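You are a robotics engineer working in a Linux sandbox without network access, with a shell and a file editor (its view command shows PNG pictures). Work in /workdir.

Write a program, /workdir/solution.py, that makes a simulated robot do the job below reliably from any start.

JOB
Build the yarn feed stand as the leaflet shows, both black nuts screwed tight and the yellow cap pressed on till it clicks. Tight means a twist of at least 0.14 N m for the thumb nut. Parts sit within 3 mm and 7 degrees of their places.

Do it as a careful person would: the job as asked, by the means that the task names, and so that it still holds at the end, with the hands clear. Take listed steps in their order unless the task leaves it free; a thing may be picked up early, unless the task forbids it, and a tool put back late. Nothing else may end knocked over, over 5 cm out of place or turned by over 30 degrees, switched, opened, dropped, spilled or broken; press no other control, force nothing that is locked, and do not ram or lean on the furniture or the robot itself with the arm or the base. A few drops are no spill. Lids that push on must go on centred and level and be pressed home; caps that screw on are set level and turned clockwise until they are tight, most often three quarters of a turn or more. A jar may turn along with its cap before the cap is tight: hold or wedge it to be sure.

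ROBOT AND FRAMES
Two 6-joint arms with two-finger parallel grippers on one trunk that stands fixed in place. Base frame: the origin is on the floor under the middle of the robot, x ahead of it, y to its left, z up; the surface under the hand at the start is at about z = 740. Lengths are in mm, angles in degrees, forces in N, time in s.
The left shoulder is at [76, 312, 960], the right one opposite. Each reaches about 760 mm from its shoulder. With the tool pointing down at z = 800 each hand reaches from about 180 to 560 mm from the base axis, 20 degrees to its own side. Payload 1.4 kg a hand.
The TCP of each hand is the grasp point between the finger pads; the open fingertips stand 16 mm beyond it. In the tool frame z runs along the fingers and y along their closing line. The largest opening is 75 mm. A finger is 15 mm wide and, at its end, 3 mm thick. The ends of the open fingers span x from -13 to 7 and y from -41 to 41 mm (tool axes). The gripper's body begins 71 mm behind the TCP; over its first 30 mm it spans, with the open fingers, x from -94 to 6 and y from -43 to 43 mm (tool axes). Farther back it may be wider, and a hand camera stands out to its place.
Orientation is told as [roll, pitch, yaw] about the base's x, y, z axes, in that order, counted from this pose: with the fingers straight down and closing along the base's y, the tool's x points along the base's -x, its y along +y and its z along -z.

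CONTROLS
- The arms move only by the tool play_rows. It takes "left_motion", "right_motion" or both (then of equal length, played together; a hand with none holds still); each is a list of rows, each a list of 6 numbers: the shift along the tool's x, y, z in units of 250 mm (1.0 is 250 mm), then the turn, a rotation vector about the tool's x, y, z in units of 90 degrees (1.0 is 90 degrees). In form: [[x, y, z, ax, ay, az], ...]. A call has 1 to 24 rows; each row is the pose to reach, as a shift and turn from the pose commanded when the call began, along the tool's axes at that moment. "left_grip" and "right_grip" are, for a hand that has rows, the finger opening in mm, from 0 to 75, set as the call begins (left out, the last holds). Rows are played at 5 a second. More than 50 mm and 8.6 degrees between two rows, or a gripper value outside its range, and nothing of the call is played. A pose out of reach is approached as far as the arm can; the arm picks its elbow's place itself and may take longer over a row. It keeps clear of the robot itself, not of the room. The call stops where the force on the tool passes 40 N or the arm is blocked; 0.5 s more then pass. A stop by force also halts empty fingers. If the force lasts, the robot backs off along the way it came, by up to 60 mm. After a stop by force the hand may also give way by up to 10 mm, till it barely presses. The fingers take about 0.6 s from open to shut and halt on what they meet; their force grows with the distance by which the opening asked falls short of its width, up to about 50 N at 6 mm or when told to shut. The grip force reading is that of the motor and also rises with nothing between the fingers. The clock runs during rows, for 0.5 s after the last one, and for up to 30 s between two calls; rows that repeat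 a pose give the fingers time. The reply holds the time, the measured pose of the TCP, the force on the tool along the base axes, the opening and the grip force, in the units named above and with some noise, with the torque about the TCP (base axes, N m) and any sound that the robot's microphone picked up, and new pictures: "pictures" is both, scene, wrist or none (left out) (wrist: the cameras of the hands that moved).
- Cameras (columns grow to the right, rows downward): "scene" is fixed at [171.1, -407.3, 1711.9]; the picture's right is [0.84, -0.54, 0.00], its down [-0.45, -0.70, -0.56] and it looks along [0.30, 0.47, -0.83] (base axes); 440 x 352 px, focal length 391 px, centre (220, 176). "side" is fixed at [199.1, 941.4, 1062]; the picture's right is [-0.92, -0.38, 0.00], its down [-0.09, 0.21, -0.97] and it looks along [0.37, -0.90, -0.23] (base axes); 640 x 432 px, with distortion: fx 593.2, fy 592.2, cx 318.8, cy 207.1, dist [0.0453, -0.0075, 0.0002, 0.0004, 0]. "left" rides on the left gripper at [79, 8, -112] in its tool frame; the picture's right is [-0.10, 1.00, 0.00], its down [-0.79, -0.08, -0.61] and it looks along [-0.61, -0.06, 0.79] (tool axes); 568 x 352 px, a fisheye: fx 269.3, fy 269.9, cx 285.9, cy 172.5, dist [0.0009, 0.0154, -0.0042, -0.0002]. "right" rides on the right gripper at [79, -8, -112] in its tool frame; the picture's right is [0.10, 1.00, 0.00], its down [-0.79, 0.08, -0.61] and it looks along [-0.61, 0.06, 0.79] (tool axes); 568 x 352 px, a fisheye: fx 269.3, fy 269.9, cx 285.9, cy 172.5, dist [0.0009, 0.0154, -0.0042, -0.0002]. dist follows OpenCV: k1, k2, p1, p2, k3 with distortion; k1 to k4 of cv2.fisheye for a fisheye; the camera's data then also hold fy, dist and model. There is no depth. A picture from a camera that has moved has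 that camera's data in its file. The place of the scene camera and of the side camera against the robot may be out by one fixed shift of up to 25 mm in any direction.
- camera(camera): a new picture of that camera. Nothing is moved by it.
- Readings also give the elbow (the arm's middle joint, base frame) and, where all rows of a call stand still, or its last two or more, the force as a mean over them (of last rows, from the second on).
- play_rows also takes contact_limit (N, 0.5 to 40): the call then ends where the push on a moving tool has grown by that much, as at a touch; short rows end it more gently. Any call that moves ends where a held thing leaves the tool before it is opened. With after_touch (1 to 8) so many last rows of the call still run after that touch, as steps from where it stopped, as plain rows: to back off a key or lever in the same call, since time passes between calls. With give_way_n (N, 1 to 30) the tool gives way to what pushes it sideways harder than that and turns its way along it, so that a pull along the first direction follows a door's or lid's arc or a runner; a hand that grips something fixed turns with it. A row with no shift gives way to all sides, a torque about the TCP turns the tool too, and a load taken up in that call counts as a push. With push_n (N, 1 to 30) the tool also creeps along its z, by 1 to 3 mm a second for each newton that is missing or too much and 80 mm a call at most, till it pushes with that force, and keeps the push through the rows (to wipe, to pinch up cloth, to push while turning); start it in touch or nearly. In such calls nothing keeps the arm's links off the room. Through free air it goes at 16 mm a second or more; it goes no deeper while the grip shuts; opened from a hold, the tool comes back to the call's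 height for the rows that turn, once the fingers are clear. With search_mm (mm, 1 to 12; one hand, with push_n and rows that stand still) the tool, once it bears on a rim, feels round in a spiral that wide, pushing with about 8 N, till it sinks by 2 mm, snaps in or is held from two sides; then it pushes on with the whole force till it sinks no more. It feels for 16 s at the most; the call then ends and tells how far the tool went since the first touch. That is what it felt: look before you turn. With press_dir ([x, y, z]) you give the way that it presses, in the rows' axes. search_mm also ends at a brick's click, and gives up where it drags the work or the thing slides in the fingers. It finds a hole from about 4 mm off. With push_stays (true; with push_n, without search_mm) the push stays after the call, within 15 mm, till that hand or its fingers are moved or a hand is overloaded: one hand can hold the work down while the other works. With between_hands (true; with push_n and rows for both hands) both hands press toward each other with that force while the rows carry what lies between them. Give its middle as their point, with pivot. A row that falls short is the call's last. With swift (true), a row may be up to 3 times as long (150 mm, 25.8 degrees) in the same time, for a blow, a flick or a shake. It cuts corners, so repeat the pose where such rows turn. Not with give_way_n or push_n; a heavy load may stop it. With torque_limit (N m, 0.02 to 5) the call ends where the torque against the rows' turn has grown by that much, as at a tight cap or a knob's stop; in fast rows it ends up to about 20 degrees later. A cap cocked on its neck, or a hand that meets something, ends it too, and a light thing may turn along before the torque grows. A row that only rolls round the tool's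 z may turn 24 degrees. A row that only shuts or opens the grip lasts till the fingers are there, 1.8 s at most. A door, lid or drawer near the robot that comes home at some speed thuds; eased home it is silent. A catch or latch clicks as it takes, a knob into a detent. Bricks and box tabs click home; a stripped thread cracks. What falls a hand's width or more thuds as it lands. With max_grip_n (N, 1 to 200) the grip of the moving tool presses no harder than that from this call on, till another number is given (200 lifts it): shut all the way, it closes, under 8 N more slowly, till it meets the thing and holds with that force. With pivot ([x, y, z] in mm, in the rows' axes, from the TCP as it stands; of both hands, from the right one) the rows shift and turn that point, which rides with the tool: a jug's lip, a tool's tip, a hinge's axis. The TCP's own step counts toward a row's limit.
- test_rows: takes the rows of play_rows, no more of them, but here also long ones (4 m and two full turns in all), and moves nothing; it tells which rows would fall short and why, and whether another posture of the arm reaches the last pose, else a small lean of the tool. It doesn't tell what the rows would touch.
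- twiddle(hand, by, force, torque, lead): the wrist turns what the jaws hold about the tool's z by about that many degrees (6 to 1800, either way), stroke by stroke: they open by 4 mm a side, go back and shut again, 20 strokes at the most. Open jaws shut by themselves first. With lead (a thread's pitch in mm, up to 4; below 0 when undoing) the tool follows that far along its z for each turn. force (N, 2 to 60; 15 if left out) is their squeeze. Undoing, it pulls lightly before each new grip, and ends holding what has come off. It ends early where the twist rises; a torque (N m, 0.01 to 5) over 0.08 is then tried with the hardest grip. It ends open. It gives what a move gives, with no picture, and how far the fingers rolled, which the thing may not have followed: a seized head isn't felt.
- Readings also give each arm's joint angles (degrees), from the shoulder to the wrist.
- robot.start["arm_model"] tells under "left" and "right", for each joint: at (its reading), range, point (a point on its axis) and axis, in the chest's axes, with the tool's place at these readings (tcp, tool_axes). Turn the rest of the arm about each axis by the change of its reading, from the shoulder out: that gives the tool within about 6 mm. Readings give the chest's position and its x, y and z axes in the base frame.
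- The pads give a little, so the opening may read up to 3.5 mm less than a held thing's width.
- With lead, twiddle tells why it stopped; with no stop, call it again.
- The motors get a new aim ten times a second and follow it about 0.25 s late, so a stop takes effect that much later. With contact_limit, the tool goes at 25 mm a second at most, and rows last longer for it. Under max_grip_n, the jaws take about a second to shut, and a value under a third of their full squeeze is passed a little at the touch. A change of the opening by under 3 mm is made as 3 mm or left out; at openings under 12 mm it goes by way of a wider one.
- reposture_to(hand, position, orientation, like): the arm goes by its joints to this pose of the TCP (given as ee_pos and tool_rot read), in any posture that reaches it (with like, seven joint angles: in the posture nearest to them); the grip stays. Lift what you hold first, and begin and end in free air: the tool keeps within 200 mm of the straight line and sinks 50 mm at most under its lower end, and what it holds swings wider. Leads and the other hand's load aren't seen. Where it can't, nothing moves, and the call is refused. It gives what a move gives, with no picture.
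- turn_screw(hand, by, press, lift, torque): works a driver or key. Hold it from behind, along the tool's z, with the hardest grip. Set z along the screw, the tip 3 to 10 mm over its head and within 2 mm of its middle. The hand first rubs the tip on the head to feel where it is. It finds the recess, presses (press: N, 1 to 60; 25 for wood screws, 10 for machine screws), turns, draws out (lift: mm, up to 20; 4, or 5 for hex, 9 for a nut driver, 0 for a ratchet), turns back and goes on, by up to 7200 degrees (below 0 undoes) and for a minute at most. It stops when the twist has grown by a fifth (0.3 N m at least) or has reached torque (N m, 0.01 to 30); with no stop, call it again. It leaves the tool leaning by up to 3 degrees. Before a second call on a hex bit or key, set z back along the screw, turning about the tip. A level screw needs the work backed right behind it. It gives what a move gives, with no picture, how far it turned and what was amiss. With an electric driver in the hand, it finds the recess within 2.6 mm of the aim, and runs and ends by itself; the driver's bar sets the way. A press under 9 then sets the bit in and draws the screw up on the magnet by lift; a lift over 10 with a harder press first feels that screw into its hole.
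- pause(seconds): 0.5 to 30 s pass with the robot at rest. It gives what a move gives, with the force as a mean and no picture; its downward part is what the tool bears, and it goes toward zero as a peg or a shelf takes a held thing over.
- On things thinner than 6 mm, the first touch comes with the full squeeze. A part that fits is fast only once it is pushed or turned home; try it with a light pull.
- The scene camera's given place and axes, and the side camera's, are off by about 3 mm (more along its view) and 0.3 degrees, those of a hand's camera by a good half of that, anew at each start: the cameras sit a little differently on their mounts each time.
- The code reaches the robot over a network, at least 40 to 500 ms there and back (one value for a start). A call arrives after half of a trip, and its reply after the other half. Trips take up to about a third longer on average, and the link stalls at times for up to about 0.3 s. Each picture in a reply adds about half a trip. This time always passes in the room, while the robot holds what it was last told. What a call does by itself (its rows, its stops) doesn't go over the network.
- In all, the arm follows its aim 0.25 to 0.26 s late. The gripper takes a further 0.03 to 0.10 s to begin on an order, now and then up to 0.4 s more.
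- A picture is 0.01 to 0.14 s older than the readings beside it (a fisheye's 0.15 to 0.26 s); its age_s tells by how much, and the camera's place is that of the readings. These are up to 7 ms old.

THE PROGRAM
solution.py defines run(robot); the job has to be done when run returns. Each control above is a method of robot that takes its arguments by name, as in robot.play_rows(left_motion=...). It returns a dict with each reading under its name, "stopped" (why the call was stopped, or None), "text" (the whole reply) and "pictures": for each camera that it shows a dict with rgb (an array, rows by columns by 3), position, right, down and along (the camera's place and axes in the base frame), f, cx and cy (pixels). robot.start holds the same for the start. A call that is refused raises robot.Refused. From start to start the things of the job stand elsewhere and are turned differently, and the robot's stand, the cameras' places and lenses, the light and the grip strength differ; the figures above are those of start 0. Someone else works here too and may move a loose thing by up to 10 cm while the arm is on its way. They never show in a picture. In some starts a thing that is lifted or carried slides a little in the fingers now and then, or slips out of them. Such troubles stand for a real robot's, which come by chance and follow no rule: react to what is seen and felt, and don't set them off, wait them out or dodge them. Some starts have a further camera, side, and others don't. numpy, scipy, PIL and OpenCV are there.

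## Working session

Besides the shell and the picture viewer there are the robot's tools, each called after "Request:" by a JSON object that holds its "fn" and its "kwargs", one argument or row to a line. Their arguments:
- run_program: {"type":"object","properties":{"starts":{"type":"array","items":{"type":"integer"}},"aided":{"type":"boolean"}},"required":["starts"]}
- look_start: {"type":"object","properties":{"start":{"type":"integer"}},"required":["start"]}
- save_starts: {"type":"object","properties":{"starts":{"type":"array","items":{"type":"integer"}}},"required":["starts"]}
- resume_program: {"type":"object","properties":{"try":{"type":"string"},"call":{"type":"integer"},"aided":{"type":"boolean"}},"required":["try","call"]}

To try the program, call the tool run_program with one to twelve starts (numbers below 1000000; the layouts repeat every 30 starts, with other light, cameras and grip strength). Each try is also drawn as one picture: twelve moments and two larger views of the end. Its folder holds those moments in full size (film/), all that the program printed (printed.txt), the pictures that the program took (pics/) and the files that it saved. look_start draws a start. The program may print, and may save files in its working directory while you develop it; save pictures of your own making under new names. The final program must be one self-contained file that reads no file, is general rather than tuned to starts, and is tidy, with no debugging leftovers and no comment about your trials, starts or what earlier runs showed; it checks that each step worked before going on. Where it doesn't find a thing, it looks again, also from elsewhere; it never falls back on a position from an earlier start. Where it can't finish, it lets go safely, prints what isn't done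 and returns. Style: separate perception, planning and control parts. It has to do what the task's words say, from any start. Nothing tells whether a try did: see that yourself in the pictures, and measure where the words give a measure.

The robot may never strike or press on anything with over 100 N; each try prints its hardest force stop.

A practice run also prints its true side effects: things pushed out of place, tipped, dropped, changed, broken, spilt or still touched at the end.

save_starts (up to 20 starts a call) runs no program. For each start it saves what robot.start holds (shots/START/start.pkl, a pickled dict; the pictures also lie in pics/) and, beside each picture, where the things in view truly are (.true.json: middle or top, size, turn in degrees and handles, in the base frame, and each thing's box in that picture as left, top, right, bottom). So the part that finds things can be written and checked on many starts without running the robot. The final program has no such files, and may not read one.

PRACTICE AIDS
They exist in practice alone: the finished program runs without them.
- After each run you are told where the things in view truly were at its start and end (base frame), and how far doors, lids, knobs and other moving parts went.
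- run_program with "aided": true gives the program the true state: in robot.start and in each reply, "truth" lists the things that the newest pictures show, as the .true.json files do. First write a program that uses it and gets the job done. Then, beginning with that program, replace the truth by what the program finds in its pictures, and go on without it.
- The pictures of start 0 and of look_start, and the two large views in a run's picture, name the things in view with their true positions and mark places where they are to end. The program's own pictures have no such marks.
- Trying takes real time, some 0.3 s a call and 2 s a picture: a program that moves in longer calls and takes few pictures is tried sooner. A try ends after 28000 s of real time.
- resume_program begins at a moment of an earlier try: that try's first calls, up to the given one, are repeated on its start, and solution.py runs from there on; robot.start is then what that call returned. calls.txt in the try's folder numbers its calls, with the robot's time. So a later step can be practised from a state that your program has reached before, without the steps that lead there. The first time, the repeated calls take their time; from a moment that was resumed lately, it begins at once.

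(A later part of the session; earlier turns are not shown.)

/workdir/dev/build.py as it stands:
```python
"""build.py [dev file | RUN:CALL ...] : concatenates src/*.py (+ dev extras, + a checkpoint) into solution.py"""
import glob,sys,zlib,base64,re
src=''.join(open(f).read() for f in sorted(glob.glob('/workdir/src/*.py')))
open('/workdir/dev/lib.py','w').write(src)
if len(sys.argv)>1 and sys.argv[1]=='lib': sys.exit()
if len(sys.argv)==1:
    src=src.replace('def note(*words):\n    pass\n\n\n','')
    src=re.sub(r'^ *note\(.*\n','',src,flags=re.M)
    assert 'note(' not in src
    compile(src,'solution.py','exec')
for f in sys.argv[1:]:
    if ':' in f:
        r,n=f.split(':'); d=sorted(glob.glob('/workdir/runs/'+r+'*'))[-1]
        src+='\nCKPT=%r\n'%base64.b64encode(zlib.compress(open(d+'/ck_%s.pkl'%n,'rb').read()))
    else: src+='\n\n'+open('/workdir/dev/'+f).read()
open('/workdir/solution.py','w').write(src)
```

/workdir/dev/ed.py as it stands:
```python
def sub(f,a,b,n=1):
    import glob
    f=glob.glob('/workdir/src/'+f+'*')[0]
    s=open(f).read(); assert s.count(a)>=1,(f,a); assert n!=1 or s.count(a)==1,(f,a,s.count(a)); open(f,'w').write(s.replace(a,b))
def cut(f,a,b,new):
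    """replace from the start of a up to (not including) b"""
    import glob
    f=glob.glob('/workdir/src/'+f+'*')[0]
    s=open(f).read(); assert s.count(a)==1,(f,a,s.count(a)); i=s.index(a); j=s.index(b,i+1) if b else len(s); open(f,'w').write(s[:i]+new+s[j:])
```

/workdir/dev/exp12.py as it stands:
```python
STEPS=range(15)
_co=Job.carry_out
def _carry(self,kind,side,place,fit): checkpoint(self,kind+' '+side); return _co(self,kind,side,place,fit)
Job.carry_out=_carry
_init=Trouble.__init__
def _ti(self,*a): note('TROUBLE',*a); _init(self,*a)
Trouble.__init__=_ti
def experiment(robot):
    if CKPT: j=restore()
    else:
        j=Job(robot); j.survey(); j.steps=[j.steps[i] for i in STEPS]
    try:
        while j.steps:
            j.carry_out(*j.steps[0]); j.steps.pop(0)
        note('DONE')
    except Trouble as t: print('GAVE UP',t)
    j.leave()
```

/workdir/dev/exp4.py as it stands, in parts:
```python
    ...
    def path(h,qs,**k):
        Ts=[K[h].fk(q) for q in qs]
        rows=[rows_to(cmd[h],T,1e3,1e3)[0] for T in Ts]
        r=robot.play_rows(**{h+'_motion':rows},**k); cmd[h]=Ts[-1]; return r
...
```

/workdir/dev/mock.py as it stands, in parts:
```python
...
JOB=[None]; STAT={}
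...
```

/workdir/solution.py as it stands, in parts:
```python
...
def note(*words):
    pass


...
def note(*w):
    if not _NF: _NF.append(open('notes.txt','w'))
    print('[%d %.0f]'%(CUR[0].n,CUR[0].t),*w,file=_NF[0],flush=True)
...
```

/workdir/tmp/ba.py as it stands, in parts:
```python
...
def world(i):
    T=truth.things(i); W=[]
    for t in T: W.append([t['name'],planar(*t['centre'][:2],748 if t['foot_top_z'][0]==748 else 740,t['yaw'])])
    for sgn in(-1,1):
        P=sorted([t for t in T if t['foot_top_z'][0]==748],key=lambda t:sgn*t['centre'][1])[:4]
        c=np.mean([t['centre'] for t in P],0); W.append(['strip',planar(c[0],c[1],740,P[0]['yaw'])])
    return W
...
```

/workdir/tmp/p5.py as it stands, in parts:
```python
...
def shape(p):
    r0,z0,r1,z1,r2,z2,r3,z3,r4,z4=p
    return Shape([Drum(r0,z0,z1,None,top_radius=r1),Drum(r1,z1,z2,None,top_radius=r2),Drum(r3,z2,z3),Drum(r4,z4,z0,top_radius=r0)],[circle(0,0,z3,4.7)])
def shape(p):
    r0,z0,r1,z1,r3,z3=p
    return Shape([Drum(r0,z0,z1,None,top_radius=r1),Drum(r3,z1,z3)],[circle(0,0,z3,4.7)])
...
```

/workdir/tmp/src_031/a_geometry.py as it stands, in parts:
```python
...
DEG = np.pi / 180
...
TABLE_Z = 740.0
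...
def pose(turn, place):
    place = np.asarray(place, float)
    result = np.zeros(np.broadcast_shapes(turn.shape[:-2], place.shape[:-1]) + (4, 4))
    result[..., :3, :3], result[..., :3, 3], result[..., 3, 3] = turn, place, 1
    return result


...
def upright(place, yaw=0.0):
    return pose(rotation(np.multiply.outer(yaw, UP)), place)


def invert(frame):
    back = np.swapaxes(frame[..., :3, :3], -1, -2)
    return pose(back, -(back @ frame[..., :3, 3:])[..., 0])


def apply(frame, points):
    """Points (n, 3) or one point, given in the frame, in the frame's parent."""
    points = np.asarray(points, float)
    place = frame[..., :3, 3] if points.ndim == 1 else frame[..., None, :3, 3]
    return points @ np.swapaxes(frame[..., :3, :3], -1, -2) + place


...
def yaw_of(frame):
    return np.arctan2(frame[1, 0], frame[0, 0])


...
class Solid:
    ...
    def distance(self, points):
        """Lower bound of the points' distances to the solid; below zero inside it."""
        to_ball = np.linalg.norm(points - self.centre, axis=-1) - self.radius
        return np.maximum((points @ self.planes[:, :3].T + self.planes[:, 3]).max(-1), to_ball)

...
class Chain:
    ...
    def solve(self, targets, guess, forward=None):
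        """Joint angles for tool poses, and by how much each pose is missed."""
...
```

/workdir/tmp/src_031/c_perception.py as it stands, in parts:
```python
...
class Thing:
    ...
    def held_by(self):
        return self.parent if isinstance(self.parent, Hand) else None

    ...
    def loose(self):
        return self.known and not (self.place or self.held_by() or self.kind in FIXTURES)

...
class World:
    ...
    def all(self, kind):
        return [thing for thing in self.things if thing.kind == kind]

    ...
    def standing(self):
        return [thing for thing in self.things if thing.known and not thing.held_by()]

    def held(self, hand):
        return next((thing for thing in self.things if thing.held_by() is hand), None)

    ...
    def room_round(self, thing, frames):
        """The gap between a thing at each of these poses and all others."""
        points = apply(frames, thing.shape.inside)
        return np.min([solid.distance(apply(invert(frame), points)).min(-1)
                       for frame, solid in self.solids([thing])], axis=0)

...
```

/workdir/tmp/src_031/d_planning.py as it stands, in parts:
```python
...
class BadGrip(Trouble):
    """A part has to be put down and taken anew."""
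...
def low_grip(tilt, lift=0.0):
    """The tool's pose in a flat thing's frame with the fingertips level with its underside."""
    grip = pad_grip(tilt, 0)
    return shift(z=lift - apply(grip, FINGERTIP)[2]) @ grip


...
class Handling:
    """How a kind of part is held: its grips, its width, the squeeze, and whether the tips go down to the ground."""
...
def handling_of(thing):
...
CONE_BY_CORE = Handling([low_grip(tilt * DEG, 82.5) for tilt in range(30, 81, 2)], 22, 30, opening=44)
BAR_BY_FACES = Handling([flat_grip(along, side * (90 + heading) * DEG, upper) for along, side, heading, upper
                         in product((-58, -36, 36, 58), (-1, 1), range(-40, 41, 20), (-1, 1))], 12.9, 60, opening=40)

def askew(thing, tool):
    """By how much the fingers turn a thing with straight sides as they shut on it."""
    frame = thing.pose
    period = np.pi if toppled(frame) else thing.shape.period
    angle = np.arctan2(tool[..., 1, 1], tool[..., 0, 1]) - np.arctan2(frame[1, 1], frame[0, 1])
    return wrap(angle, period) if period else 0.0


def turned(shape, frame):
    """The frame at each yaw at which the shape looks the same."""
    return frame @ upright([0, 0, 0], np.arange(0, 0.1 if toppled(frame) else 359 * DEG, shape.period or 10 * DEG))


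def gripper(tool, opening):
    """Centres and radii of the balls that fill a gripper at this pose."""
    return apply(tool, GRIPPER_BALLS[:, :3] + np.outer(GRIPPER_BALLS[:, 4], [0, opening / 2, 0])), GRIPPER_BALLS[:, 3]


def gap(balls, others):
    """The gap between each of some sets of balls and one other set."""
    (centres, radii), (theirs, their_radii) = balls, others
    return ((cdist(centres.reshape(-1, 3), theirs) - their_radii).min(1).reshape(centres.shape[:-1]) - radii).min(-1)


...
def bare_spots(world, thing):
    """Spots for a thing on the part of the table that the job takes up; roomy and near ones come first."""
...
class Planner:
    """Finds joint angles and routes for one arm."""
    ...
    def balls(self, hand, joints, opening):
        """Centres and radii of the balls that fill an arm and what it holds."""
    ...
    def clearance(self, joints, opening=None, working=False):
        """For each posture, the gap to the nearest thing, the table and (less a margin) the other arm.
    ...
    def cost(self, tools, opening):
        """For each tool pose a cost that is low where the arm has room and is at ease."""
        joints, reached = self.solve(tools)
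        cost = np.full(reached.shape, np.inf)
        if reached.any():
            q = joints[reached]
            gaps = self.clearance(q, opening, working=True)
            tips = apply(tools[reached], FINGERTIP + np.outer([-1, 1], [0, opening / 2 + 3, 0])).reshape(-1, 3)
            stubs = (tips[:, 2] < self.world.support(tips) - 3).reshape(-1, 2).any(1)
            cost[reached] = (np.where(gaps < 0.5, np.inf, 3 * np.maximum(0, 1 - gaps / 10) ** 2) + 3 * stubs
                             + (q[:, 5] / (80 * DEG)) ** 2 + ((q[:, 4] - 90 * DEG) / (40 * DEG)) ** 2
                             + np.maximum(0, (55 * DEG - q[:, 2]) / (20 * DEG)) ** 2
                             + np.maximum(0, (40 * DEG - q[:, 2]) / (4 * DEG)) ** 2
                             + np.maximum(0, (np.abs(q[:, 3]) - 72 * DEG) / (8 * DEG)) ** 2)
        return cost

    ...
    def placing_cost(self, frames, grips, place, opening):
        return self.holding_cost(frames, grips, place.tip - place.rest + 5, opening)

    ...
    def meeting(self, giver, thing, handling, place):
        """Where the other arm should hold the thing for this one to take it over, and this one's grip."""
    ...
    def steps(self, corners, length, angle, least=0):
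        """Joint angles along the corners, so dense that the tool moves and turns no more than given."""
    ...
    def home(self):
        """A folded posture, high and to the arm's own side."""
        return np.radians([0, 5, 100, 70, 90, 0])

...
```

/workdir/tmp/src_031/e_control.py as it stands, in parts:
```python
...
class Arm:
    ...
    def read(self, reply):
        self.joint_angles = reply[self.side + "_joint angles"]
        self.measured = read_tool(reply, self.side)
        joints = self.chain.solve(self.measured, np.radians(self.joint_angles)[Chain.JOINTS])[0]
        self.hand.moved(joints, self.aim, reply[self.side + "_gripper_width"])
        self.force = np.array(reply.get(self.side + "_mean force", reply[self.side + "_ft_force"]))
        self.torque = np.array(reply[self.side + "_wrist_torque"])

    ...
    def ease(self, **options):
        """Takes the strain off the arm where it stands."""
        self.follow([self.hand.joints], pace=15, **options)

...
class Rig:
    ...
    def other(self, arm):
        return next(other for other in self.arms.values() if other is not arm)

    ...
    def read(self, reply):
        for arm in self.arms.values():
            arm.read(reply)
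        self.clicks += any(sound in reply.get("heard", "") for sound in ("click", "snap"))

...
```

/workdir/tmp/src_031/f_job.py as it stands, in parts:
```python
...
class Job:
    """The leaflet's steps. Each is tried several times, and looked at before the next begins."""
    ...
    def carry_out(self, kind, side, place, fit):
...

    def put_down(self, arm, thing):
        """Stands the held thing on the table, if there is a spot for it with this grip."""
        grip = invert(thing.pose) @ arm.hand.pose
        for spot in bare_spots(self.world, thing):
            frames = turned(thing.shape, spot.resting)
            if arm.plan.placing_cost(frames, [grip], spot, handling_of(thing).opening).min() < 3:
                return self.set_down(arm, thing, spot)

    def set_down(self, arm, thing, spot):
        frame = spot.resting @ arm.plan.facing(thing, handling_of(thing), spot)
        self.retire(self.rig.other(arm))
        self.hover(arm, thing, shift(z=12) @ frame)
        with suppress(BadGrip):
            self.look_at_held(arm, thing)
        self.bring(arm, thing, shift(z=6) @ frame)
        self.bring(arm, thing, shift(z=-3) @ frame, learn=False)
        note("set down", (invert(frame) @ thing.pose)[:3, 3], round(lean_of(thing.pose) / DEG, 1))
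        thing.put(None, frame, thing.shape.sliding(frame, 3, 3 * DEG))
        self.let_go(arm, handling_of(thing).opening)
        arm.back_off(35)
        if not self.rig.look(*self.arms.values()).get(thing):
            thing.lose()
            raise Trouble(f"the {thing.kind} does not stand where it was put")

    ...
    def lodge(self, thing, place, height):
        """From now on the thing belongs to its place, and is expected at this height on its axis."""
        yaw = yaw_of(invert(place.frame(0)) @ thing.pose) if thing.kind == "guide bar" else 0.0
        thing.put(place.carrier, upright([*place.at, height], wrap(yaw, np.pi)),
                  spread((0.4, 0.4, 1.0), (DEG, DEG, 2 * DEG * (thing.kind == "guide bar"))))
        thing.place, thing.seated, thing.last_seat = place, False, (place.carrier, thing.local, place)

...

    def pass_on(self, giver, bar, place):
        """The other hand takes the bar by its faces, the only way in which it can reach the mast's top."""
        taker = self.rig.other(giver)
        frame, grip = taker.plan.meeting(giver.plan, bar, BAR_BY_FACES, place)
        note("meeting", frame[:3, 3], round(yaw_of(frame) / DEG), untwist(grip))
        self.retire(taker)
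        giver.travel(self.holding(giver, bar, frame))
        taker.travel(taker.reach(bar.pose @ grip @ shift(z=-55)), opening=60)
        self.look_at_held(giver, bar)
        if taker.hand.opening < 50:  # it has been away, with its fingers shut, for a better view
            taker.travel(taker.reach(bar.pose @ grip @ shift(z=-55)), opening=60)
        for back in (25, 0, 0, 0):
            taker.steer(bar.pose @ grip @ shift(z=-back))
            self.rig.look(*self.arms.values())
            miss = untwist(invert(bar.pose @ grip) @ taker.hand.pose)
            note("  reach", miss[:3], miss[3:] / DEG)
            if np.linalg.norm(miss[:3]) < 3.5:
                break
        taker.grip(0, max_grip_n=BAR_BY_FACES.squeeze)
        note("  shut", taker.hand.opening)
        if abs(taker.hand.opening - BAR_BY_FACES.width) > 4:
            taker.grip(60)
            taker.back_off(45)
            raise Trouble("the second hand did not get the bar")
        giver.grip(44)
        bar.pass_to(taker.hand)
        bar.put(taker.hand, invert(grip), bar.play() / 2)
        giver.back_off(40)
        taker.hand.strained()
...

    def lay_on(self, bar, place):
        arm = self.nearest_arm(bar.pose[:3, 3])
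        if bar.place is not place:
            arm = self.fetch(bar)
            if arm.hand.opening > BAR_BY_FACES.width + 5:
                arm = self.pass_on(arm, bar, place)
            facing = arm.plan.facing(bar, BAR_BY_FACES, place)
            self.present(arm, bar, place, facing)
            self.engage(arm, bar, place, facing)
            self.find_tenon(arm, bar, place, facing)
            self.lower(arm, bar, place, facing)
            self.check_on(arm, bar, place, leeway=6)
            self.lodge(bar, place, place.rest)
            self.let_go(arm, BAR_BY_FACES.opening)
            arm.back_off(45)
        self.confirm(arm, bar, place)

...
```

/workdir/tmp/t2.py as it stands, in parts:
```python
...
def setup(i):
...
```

```bash
cd /workdir && cat > tmp/e1.py <<'EOF'
import sys; sys.path.insert(0,'/workdir/dev')
from ed import *
sub('d','''        """For each tool pose a cost that is low where the arm has room and is at ease."""
        joints, reached = self.solve(tools)
''','''        """For each tool pose a cost that is low where the arm has room and is at ease.

        A grip never comes out quite as planned, so more is kept in reserve before it is made than after.
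        """
        joints, reached = self.solve(tools, reserve=0.5 if self.world.held(self.hand) else 1.0)
''')
sub('d','''BAR_BY_FACES = Handling(''','''BAR_BY_SIDES = Handling([upright([along, 0, 0], heading * DEG) @ low_grip(tilt * DEG) for along, heading, tilt
                         in product((-40, -18, 18, 40), (0, 180), range(-20, 46, 8))], 23.8, 60, opening=44)
BAR_BY_FACES = Handling(''')
cut('f','''    def put_down(self''','''    def set_down(self''','''    def spot_for(self, arm, thing, grips):
        """A bare spot on which the arm can stand the thing with one of these grips, or None."""
        for spot in bare_spots(self.world, thing):
            frames = turned(thing.shape, spot.resting)
            if arm.plan.placing_cost(frames, grips, spot, handling_of(thing).opening).min() < 3:
                return spot
        return None

    def put_down(self, arm, thing):
        """Stands the held thing on the table, if there is a spot for it; a finger under it is first taken away."""
        if by_faces(thing) and (spot := self.spot_for(self.rig.other(arm), thing, BAR_BY_SIDES.grips)):
            arm = self.pass_on(arm, thing, BAR_BY_SIDES, spot)
        if spot := self.spot_for(arm, thing, [invert(thing.pose) @ arm.hand.pose]):
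            self.set_down(arm, thing, spot)

''')
sub('d','''def askew(thing, tool):''','''def by_faces(thing):
    """Whether the thing is the bar, held with one finger over it and one under it."""
    return thing.kind == "guide bar" and thing.held_by().opening < BAR_BY_FACES.width + 5


def askew(thing, tool):''')
sub('f','''    def pass_on(self, giver, bar, place):
        """The other hand takes the bar by its faces, the only way in which it can reach the mast's top."""
        taker = self.rig.other(giver)
        frame, grip = taker.plan.meeting(giver.plan, bar, BAR_BY_FACES, place)
''','''    def pass_on(self, giver, bar, handling, place):
        """The other hand takes the bar over, with a grip that can bring it to the place."""
        taker = self.rig.other(giver)
        frame, grip = taker.plan.meeting(giver.plan, bar, handling, place)
''')
sub('f','taker.grip(0, max_grip_n=BAR_BY_FACES.squeeze)','taker.grip(0, max_grip_n=handling.squeeze)')
sub('f','if abs(taker.hand.opening - BAR_BY_FACES.width) > 4:','if abs(taker.hand.opening - handling.width) > 4:')
sub('f','''    def lay_on(self, bar, place):
''','''    def lay_on(self, bar, place):
        """The bar is taken by its sides, but only held by its faces can it reach the mast's top."""
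''')
sub('f','''            if arm.hand.opening > BAR_BY_FACES.width + 5:
                arm = self.pass_on(arm, bar, place)
''','''            if not by_faces(bar):
                arm = self.pass_on(arm, bar, BAR_BY_FACES, place)
''')
EOF
python3 tmp/e1.py && python3 dev/build.py lib && grep -n "def held_by" -A8 src/c_perception.py && grep -n "def play" -A14 src/c_perception.py && grep -n "def pass_to" -A14 src/c_perception.py && grep -n "def slipped_out" -A8 src/c_perception.py;  grep -n "def put" -A10 src/c_perception.py
```

```text
244:    def held_by(self):
245-        return self.parent if isinstance(self.parent, Hand) else None
246-
247-    def slope(self):
248-        result = np.zeros((6, len(self.belief.mean))) if self.parent is None else self.parent.slope()
249-        result[:, self.block] += adjoint(pose(self.seat[:3, :3], self.pose[:3, 3]))
250-        return result
251-
252-    def put(self, parent, local, cov):
288:    def play(self):
289-        """How far the thing may shift unnoticed, as a covariance in its own axes."""
290-        if self.held_by():
291-            carry = adjoint(invert(self.pose) @ self.parent.pose)
292-            return carry @ spread((4, 0.3, 4), np.radians([1, 7, 1])) @ carry.T
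293-        if self.parent:
294-            return spread((0.7, 0.7, 6), np.radians([2, 2, 0]))
295-        return self.shape.sliding(self.pose, 8, 7 * DEG)
296-
297-    def doubt(self, other):
298-        """By how much the place of the thing's foot is uncertain, seen from another thing."""
299-        slope = (adjoint(invert(self.pose)) @ (self.slope() - other.slope()))[:3]
300-        return np.sqrt(np.linalg.eigvalsh(slope @ self.belief.cov @ slope.T).max())
301-
302-    def centred_in(self, hand):
271:    def pass_to(self, hand):
272-        """From now on the thing moves with this hand."""
273-        frame = self.pose
274-        self.belief.redefine(self.block, adjoint(invert(frame)) @ (self.slope() - hand.slope()))
275-        self.parent, self.local, self.span = hand, invert(hand.pose) @ frame, hand.opening
276-
277-    def slipped_out(self):
278-        return abs(self.parent.opening - self.span) > 4
279-
280-    def loosen(self, cov):
281-        self.belief.fade(self.block, 1, cov)
282-
283-    def nudged(self):
284-        """A seated thing has been touched, and may lean otherwise within the play of its seat."""
285-        if self.seated:
277:    def slipped_out(self):
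278-        return abs(self.parent.opening - self.span) > 4
279-
280-    def loosen(self, cov):
281-        self.belief.fade(self.block, 1, cov)
282-
283-    def nudged(self):
284-        """A seated thing has been touched, and may lean otherwise within the play of its seat."""
285-        if self.seated:
252:    def put(self, parent, local, cov):
253-        """Starts the estimate anew at a pose in the parent's frame."""
254-        self.parent, self.local, self.known = parent, local, True
255-        self.belief.fade(self.block, 0, cov)
256-
257-    def lose(self):
258-        self.last_seen = apply(self.pose, self.shape.centre)
259-        self.parent, self.known, self.place, self.seated = None, False, None, False
260-
261-    @contextmanager
262-    def supposed(self, frame):
```

```bash
cd /workdir && cat > tmp/hb.py <<'EOF'
import sys; sys.path.insert(0,'/workdir/dev')
import mock
from mock import *
_eng=Job.engage
CNT=[0]
def eng(self,arm,thing,*a,**k):
    if thing.kind=='guide bar' and CNT[0]==0:
        CNT[0]=1; raise BadGrip('forced')
    return _eng(self,arm,thing,*a,**k)
Job.engage=eng
_lay=Job.lay_on
for i in map(int,[a for a in sys.argv[1:] if a!='-v']):
    CNT[0]=0
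    j=JOB[0]=setup(i); STAT.update(t=0,tight=[]); t0=time.time()
    for a in j.arms.values(): a.hand.joints=a.aim=a.plan.home()
    for n,(kind,side,place,fit) in enumerate(j.steps[:13]):
        c=[t for t in j.world.all(kind) if t.loose()]
        th=max(c,key=lambda t:t.pose[1,3]*j.arms[side].plan.outward); j.lodge(th,place,place.rest)
    print(i,end=' ')
    try: j.carry_out(*j.steps[13]); print('ok %.0f'%STAT['t'],STAT['tight'],'cpu %.0f'%(time.time()-t0),flush=True)
    except Trouble as t: print('FAIL',t,flush=True)
EOF
timeout 500 python3 tmp/hb.py -v 0 | cut -c1-200
```

```text
0 taker [np.float64(1.7)]
plan left guide bar 28
take guide bar [ 0.8  -0.57 -0.48]
  shut True 23.8 [-17.    -3.48  17.97]
  lifted [-0.24 -0.03 19.43] [-0.05  0.03  0.03]
meeting [420. 180. 950.] 140 [-38.31   3.42   6.45  -0.36   2.03  -2.03]
held guide bar True True [-17.    -3.48  17.97] 23.8 0.0
  reach [ -0.     0.16 -25.  ] [-0.    0.    0.05]
  reach [-0.    0.28 -0.  ] [-0.02  0.    0.07]
  shut 12.9
held guide bar True True [-34.83   6.45  16.31] 12.9 0.0
held guide bar True True [-34.83   6.45  16.31] 12.9 0.0
held guide bar True True [-34.83   6.45  16.31] 12.9 0.0
guide bar: forced
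meeting [420.  60. 950.] 120 [22.48  0.   17.06  2.99  0.   -0.97]
held guide bar True True [-34.83   6.45  16.31] 12.9 0.0
  reach [  0.37   1.02 -25.32] [-0.04 -0.04 -0.11]
  reach [0.05 0.   0.07] [ 0.01  0.01 -0.  ]
  shut 23.8
held guide bar True True [-8.16 -0.   27.01] 23.8 0.0
held guide bar True True [-8.16 -0.   27.01] 23.8 0.0
set down [ 0.29  0.46 -2.96] 0.0
taker [np.float64(0.2)]
plan left guide bar 4
take guide bar [ 0.34 -0.47  0.1 ]
  shut True 23.8 [14.61 -1.94 10.12]
  lifted [-0.26  0.01 19.69] [-0.03  0.05 -0.  ]
meeting [420. 180. 950.] -80 [37.81 -3.71  6.45  0.66 -1.82 -1.82]
held guide bar True True [14.61 -1.94 10.12] 23.8 0.0
  reach [  0.1   -0.1  -25.03] [0.   0.03 0.05]
  reach [-0.81 -0.2  -0.18] [0.03 0.09 0.06]
  shut 12.9
held guide bar True True [26.58 -6.45 27.14] 12.9 0.0
held guide bar True True [26.58 -6.45 27.14] 12.9 0.0
held guide bar True True [26.58 -6.45 27.14] 12.9 0.0
   entered? [0.97 0.6 ] 5.9 5.9 [0. 0. 0.]
   tenon [2.63 0.58] 5.2 [0. 0. 0.]
   lower [ 1.12  0.49 -2.47] [0. 0. 0.]
held guide bar True True [26.58 -6.45 27.14] 12.9 0.0
check on [-0.4  -0.38 -2.59]
confirm True [0. 0. 0.] 0.0
ok 178 [] cpu 19
```

```bash
cd /workdir && (python3 tmp/hb.py $(seq 1 15) > tmp/hb1.txt 2>&1 &) ; (python3 tmp/hb.py $(seq 16 29) > tmp/hb2.txt 2>&1 &) ; sleep 420; cat tmp/hb1.txt tmp/hb2.txt | cut -c1-200 | grep -v "^[0-9]* guide bar: forced$" | head -60
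```

```text
ok 183 [] cpu 17
ok 169 [] cpu 17
guide bar: the hands cannot pass on the guide bar with this grip
guide bar: the hands cannot pass on the guide bar with this grip
guide bar: the hands cannot pass on the guide bar with this grip
guide bar: the hands cannot pass on the guide bar with this grip
guide bar: the hands cannot pass on the guide bar with this grip
guide bar: the hands cannot pass on the guide bar with this grip
guide bar: the hands cannot pass on the guide bar with this grip
guide bar: the hands cannot pass on the guide bar with this grip
guide bar: the hands cannot pass on the guide bar with this grip
guide bar: the hands cannot pass on the guide bar with this grip
guide bar: the hands cannot pass on the guide bar with this grip
FAIL the guide bar could not be fitted
ok 192 ['pass_on 5(67,8)'] cpu 19
guide bar: the hands cannot pass on the guide bar with this grip
guide bar: the hands cannot pass on the guide bar with this grip
guide bar: the hands cannot pass on the guide bar with this grip
guide bar: the hands cannot pass on the guide bar with this grip
guide bar: the hands cannot pass on the guide bar with this grip
guide bar: the hands cannot pass on the guide bar with this grip
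guide bar: the hands cannot pass on the guide bar with this grip
guide bar: the hands cannot pass on the guide bar with this grip
guide bar: the hands cannot pass on the guide bar with this grip
guide bar: the hands cannot pass on the guide bar with this grip
guide bar: the hands cannot pass on the guide bar with this grip
FAIL the guide bar could not be fitted
ok 168 [] cpu 17
ok 174 [] cpu 17
ok 177 [] cpu 17
ok 173 [] cpu 14
ok 169 [] cpu 14
ok 190 ['pass_on -3(67,9)'] cpu 21
ok 177 ['pass_on -3(68,9)'] cpu 17
ok 186 [] cpu 16
ok 170 [] cpu 16
ok 171 [] cpu 18
ok 169 [] cpu 16
ok 168 [] cpu 13
ok 171 [] cpu 13
ok 172 [] cpu 16
ok 186 ['pass_on -4(67,9)'] cpu 19
ok 197 ['pass_on 2(67,8)'] cpu 20
ok 169 [] cpu 16
ok 169 [] cpu 18
ok 167 [] cpu 14
ok 180 [] cpu 20
ok 170 [] cpu 17
ok 180 [] cpu 17
ok 168 [] cpu 14
ok 178 ['retire -1(2,67)'] cpu 18
```

```bash
cd /workdir; pgrep -af hb.py; cat tmp/hb1.txt tmp/hb2.txt | grep -v "cannot pass on" | paste - - | cut -c1-120 | grep -E "FAIL|\['"; grep -c "" tmp/hb1.txt tmp/hb2.txt; head -c 300 solution.py; grep -c "note(" solution.py
```

```text
3 guide bar: forced	FAIL the guide bar could not be fitted
4 guide bar: forced	ok 192 ['pass_on 5(67,8)'] cpu 19
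5 guide bar: forced	FAIL the guide bar could not be fitted
11 guide bar: forced	ok 190 ['pass_on -3(67,9)'] cpu 21
12 guide bar: forced	ok 177 ['pass_on -3(68,9)'] cpu 17
20 guide bar: forced	ok 186 ['pass_on -4(67,9)'] cpu 19
21 guide bar: forced	ok 197 ['pass_on 2(67,8)'] cpu 20
29 guide bar: forced	ok 178 ['retire -1(2,67)'] cpu 18
tmp/hb1.txt:52
tmp/hb2.txt:28
"""Builds the yarn feed stand with two arms and their hand cameras.

Geometry    rigid motions, convex solids, the arm's joint chain
Models      the shapes and colours of the parts and of the gripper
Perception  fits the shapes to pictures; one filter holds the parts' places and the arms' errors
Pla38
```

```bash
cd /workdir && timeout 200 python3 tmp/hb.py -v 3 11 2>&1 | cut -c1-160 | grep -E "meeting|plan|FAIL|^ok|forced|start" | uniq | head -30
```

```text
plan left guide bar 4
meeting [420. 180. 950.] 120 [54.66  2.42  6.45 -0.66  1.82 -1.82]
guide bar: forced
FAIL the guide bar could not be fitted
plan left guide bar 20
meeting [420. 180. 950.] 140 [-38.31   3.42   6.45  -0.36   2.03  -2.03]
guide bar: forced
meeting [420.  60. 950.] 120 [22.48  0.   17.06  2.99  0.   -0.97]
plan left guide bar 4
meeting [420. 180. 900.] 120 [54.66  2.42  6.45 -0.66  1.82 -1.82]
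ok 192 ['pass_on 1(67,9)'] cpu 21
```

```bash
cd /workdir && cat > tmp/hb3.py <<'EOF'
import sys; sys.path.insert(0,'/workdir/dev')
import mock
from mock import *
_m=Planner.meeting
def m(self,giver,thing,handling,place):
    if handling is BAR_BY_SIDES:
        held, grips = invert(thing.pose) @ giver.hand.pose, handling.grips
        there = turned(thing.shape, place.frame(place.rest))
        room = np.array([gap(gripper(grip, 64), gripper(held, 44)) for grip in grips])
        pl=self.placing_cost(there, grips, place, handling.opening).min(1)
        np.set_printoptions(precision=1,suppress=True,linewidth=200)
        print('room',room.reshape(8,9)); print('pl',pl.reshape(8,9))
        spots = product((300, 360, 420), giver.outward * np.array([-60, 20, 100, 180]),
                        TABLE_Z + np.array([110, 160, 210]), range(0, 360, 20))
        frames = np.array([upright(spot[:3], spot[3] * DEG) for spot in spots])
        giving = giver.cost(frames @ held, giver.hand.opening)
        reached = np.isfinite(giving)
        giving[reached] += 5 * np.maximum(0, 1 - self.world.room_round(thing, frames[reached]) / 60)
        print(reached.sum(),(giving<5).sum(),np.sort(giving)[:10])
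        for f,g in zip(frames[giving<5],giving[giving<5]): print(f[:3,3],round(yaw_of(f)/DEG),round(g,1),self.cost(f@grips,75).min())
        sys.exit()
    return _m(self,giver,thing,handling,place)
Planner.meeting=m
exec(open('tmp/hb.py').read().split('from mock import *')[1])
EOF
timeout 200 python3 tmp/hb3.py 3 2>&1 | cut -c1-160 | head -60
```

```text
3 guide bar: forced
room [[-12.6  -4.9   4.4   9.1   8.4   7.1   5.2   2.4  -0.9]
 [ -9.2  -4.1   0.6   4.6   7.7   9.6  10.5   8.8   1.1]
 [-11.5 -13.6  -5.9  -1.2   5.   10.   15.1  19.8  14.5]
 [  2.   10.4  16.9  15.3   9.9   4.6  -0.3  -4.7  -8.9]
 [-10.3  -9.2 -11.4 -10.7 -10.3  -7.8  -8.9  -9.1  -6. ]
 [ -1.3  -5.6  -9.7 -11.8 -10.3 -11.5  -9.9  -9.7  -8.5]
 [ -8.3  -8.3  -8.3  -6.7  -9.  -10.9  -9.7 -11.  -11. ]
 [-10.   -8.9 -10.4 -11.3  -8.3  -7.4  -6.7  -6.2  -7.1]]
pl [[inf inf 0.1 0.  0.  0.  0.  0.  0. ]
 [inf inf inf inf 0.8 0.  0.  0.  0. ]
 [inf inf inf 0.  0.  0.  0.  0.  0. ]
 [inf inf inf inf 0.  0.  0.  0.  0. ]
 [inf inf inf inf 0.  0.  0.  0.  0. ]
 [inf inf inf 0.  0.  0.  0.  0.  0. ]
 [inf inf inf inf 0.8 0.  0.  0.  0. ]
 [inf inf 0.1 0.  0.  0.  0.  0.  0. ]]
28 12 [1.7 2.  2.7 2.7 3.2 3.5 3.6 3.6 4.  4.1]
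[420.  60. 900.] 100 4.1 0.3089131053204631
[420.  60. 950.] 80 2.7 1.0478656884705064
[420.  60. 950.] 100 1.7 0.4016718178608662
[420.  60. 950.] 120 2.0 0.127569132983715
[420.  60. 950.] 140 3.6 0.007409833041729121
[420. -20. 900.] 60 3.5 1.6503058839895477
[420. -20. 950.] 60 2.7 inf
[420. -20. 950.] 80 4.7 1.0271710585835119
[ 420. -100.  950.] 40 3.6 inf
[ 420. -100.  950.] 60 3.2 inf
[ 420. -180.  950.] 20 4.5 inf
[ 420. -180.  950.] 40 4.0 inf
```

```bash
cd /workdir && python3 - <<'EOF'
import sys; sys.path.insert(0,'/workdir/dev')
from ed import *
sub('d','in product((-40, -18, 18, 40), (0, 180), range(-20, 46, 8))], 23.8, 60, opening=44)','in product((-58, -36, 36, 58), (0, 180), range(-20, 46, 8))], 23.8, 60, opening=44)')
EOF
python3 dev/build.py lib; (python3 tmp/hb.py 3 5 4 11 12 0 1 2 6 7 8 9 10 13 14 > tmp/hb1.txt 2>&1 &) ; (python3 tmp/hb.py $(seq 15 29) > tmp/hb2.txt 2>&1 &) ; sleep 300; cat tmp/hb1.txt tmp/hb2.txt | grep -v "cannot pass on" | paste - - | cut -c1-120 | sed 's/guide bar: forced//'
```

```text
3 	ok 181 ['pass_on -2(67,8)', 'retire 3(10,67)'] cpu 22
5 	guide bar: there is no clear route for the right arm
ok 161 ['pass_on 3(67,8)'] cpu 26	4 
ok 188 [] cpu 18	11 
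ok 187 ['pass_on 5(67,9)'] cpu 19	12 
ok 184 ['pass_on 0(68,9)'] cpu 17	0 
ok 176 [] cpu 17	1 
guide bar: there is no clear route for the right arm	ok 194 [] cpu 29
2 	ok 168 [] cpu 16
6 	ok 169 [] cpu 17
7 	ok 181 [] cpu 17
8 	ok 179 [] cpu 18
9 	ok 172 [] cpu 15
10 	ok 171 [] cpu 15
13 	ok 188 [] cpu 18
14 	ok 171 [] cpu 15
15 	ok 167 [] cpu 15
16 	ok 169 [] cpu 18
17 	ok 169 [] cpu 13
18 	ok 168 [] cpu 13
19 	ok 173 [] cpu 16
20 	ok 194 [] cpu 18
21 	ok 200 [] cpu 20
22 	ok 168 [] cpu 16
23 	ok 169 [] cpu 17
24 	ok 173 [] cpu 17
25 	ok 178 [] cpu 17
26 	ok 164 [] cpu 15
27 	ok 180 [] cpu 17
28 	ok 170 [] cpu 18
29 	ok 183 [] cpu 16
```

```bash
cd /workdir && cat > tmp/hb4.py <<'EOF'
import sys; sys.path.insert(0,'/workdir/dev')
import mock
from mock import *
np.set_printoptions(precision=0,suppress=True,linewidth=200)
_r=Planner.route
def why(self,q):
    out={}
    c,r=self.balls(self.hand,q[None],self.hand.opening); c=c[0]
    for t in self.world.standing():
        d=(np.min([s.distance(apply(invert(t.pose),c)) for s in t.shape.solids],axis=0)-r).min()
        if d<25: out[t.kind]=round(d)
    th,tr=self.balls(self.other,self.other.joints,self.other.opening)
    out['arm']=round(float(gap((c,r),(th,tr)))); return out
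def r(self,goal):
    fn=sys._getframe(2).f_code.co_name
    try: c=_r(self,goal)
    except Trouble:
        print('NOROUTE',fn,self.hand.side,self.hand.joints/DEG,goal/DEG,why(self,self.hand.joints),why(self,goal),self.clearance(np.array([self.hand.joints,goal]))); raise
    p=self.steps([self.hand.joints,*c],12,4*DEG); g=self.clearance(p)
    if g.min()<7 and fn in('pass_on','retire'): print('TIGHT',fn,self.hand.side,round(g.min()),g.argmin(),len(g),why(self,p[g.argmin()]),why(self,goal),goal/DEG)
    return c
Planner.route=r
exec(open('tmp/hb.py').read().split('from mock import *')[1])
EOF
timeout 400 python3 tmp/hb4.py 3 5 4 11 12 0 1 2>&1 | cut -c1-260 | head -60
```

```text
3 TIGHT pass_on right -2 48 52 {'arm': 9} {'arm': 22} [ 57.  39. 122. -71.  77. -90.]
guide bar: forced
TIGHT pass_on left 7 30 31 {'arm': 26} {'arm': 26} [ 32.  24.  68.  63.  77. -26.]
TIGHT retire right 3 1 56 {'arm': 12} {'arm': 219} [  0.   5. 100.  70.  90.   0.]
ok 181 ['travel -2(67,8)', 'travel 3(10,67)'] cpu 21
5 TIGHT pass_on right 3 64 67 {'arm': 16} {'arm': 22} [ 57.  38. 122. -71.  77. -90.]
guide bar: forced
TIGHT pass_on left 5 29 30 {'arm': 24} {'arm': 24} [ 32.  23.  69.  62.  77. -25.]
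NOROUTE retire right [ 46.  29. 143. -83.  66. -90.] [  0.   5. 100.  70.  90.   0.] {'arm': 23} {'arm': 221} [10. 67.]
guide bar: there is no clear route for the right arm
TIGHT retire right -3 0 56 {'arm': 31} {'arm': 221} [  0.   5. 100.  70.  90.   0.]
ok 161 ['travel 3(67,8)'] cpu 26
4 guide bar: forced
TIGHT retire right 1 0 51 {'arm': 21} {'arm': 245} [  0.   5. 100.  70.  90.   0.]
ok 188 [] cpu 18
11 guide bar: forced
TIGHT retire right 2 2 52 {'arm': 11} {'arm': 238} [  0.   5. 100.  70.  90.   0.]
TIGHT pass_on right 5 54 58 {'arm': 16} {'arm': 26} [ 57.  48. 121. -80.  77. -90.]
ok 187 ['travel 5(67,9)'] cpu 20
12 guide bar: forced
TIGHT pass_on right 0 69 75 {'arm': 33} {'arm': 26} [ 57.  48. 121. -80.  77. -90.]
ok 184 ['travel 0(68,9)'] cpu 17
0 guide bar: forced
TIGHT retire right 2 2 46 {'arm': 17} {'arm': 238} [  0.   5. 100.  70.  90.   0.]
ok 176 [] cpu 17
1 guide bar: forced
TIGHT retire right 1 3 52 {'arm': 16} {'arm': 237} [  0.   5. 100.  70.  90.   0.]
NOROUTE pass_on right [  0.   5. 100.  70.  90.   0.] [ 57.  48. 121. -80.  77. -90.] {'arm': 315} {'arm': 26} [67.  8.]
guide bar: there is no clear route for the right arm
ok 194 [] cpu 29
```

```bash
cd /workdir && sed 's/^STEPS=.*/STEPS=[12,13,14]/' dev/exp12.py > dev/exp13.py && cat >> dev/exp13.py <<'EOF'
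_e2=Job.engage; FORCED=[]
def _forced(self,arm,thing,*a,**k):
    if thing.kind=='guide bar' and not FORCED:
        FORCED.append(1); raise BadGrip('forced')
    return _e2(self,arm,thing,*a,**k)
Job.engage=_forced
EOF
python3 dev/build.py harness.py exp13.py && python3 -c "compile(open('solution.py').read(),'s','exec')"
```

```text
(no output)
```

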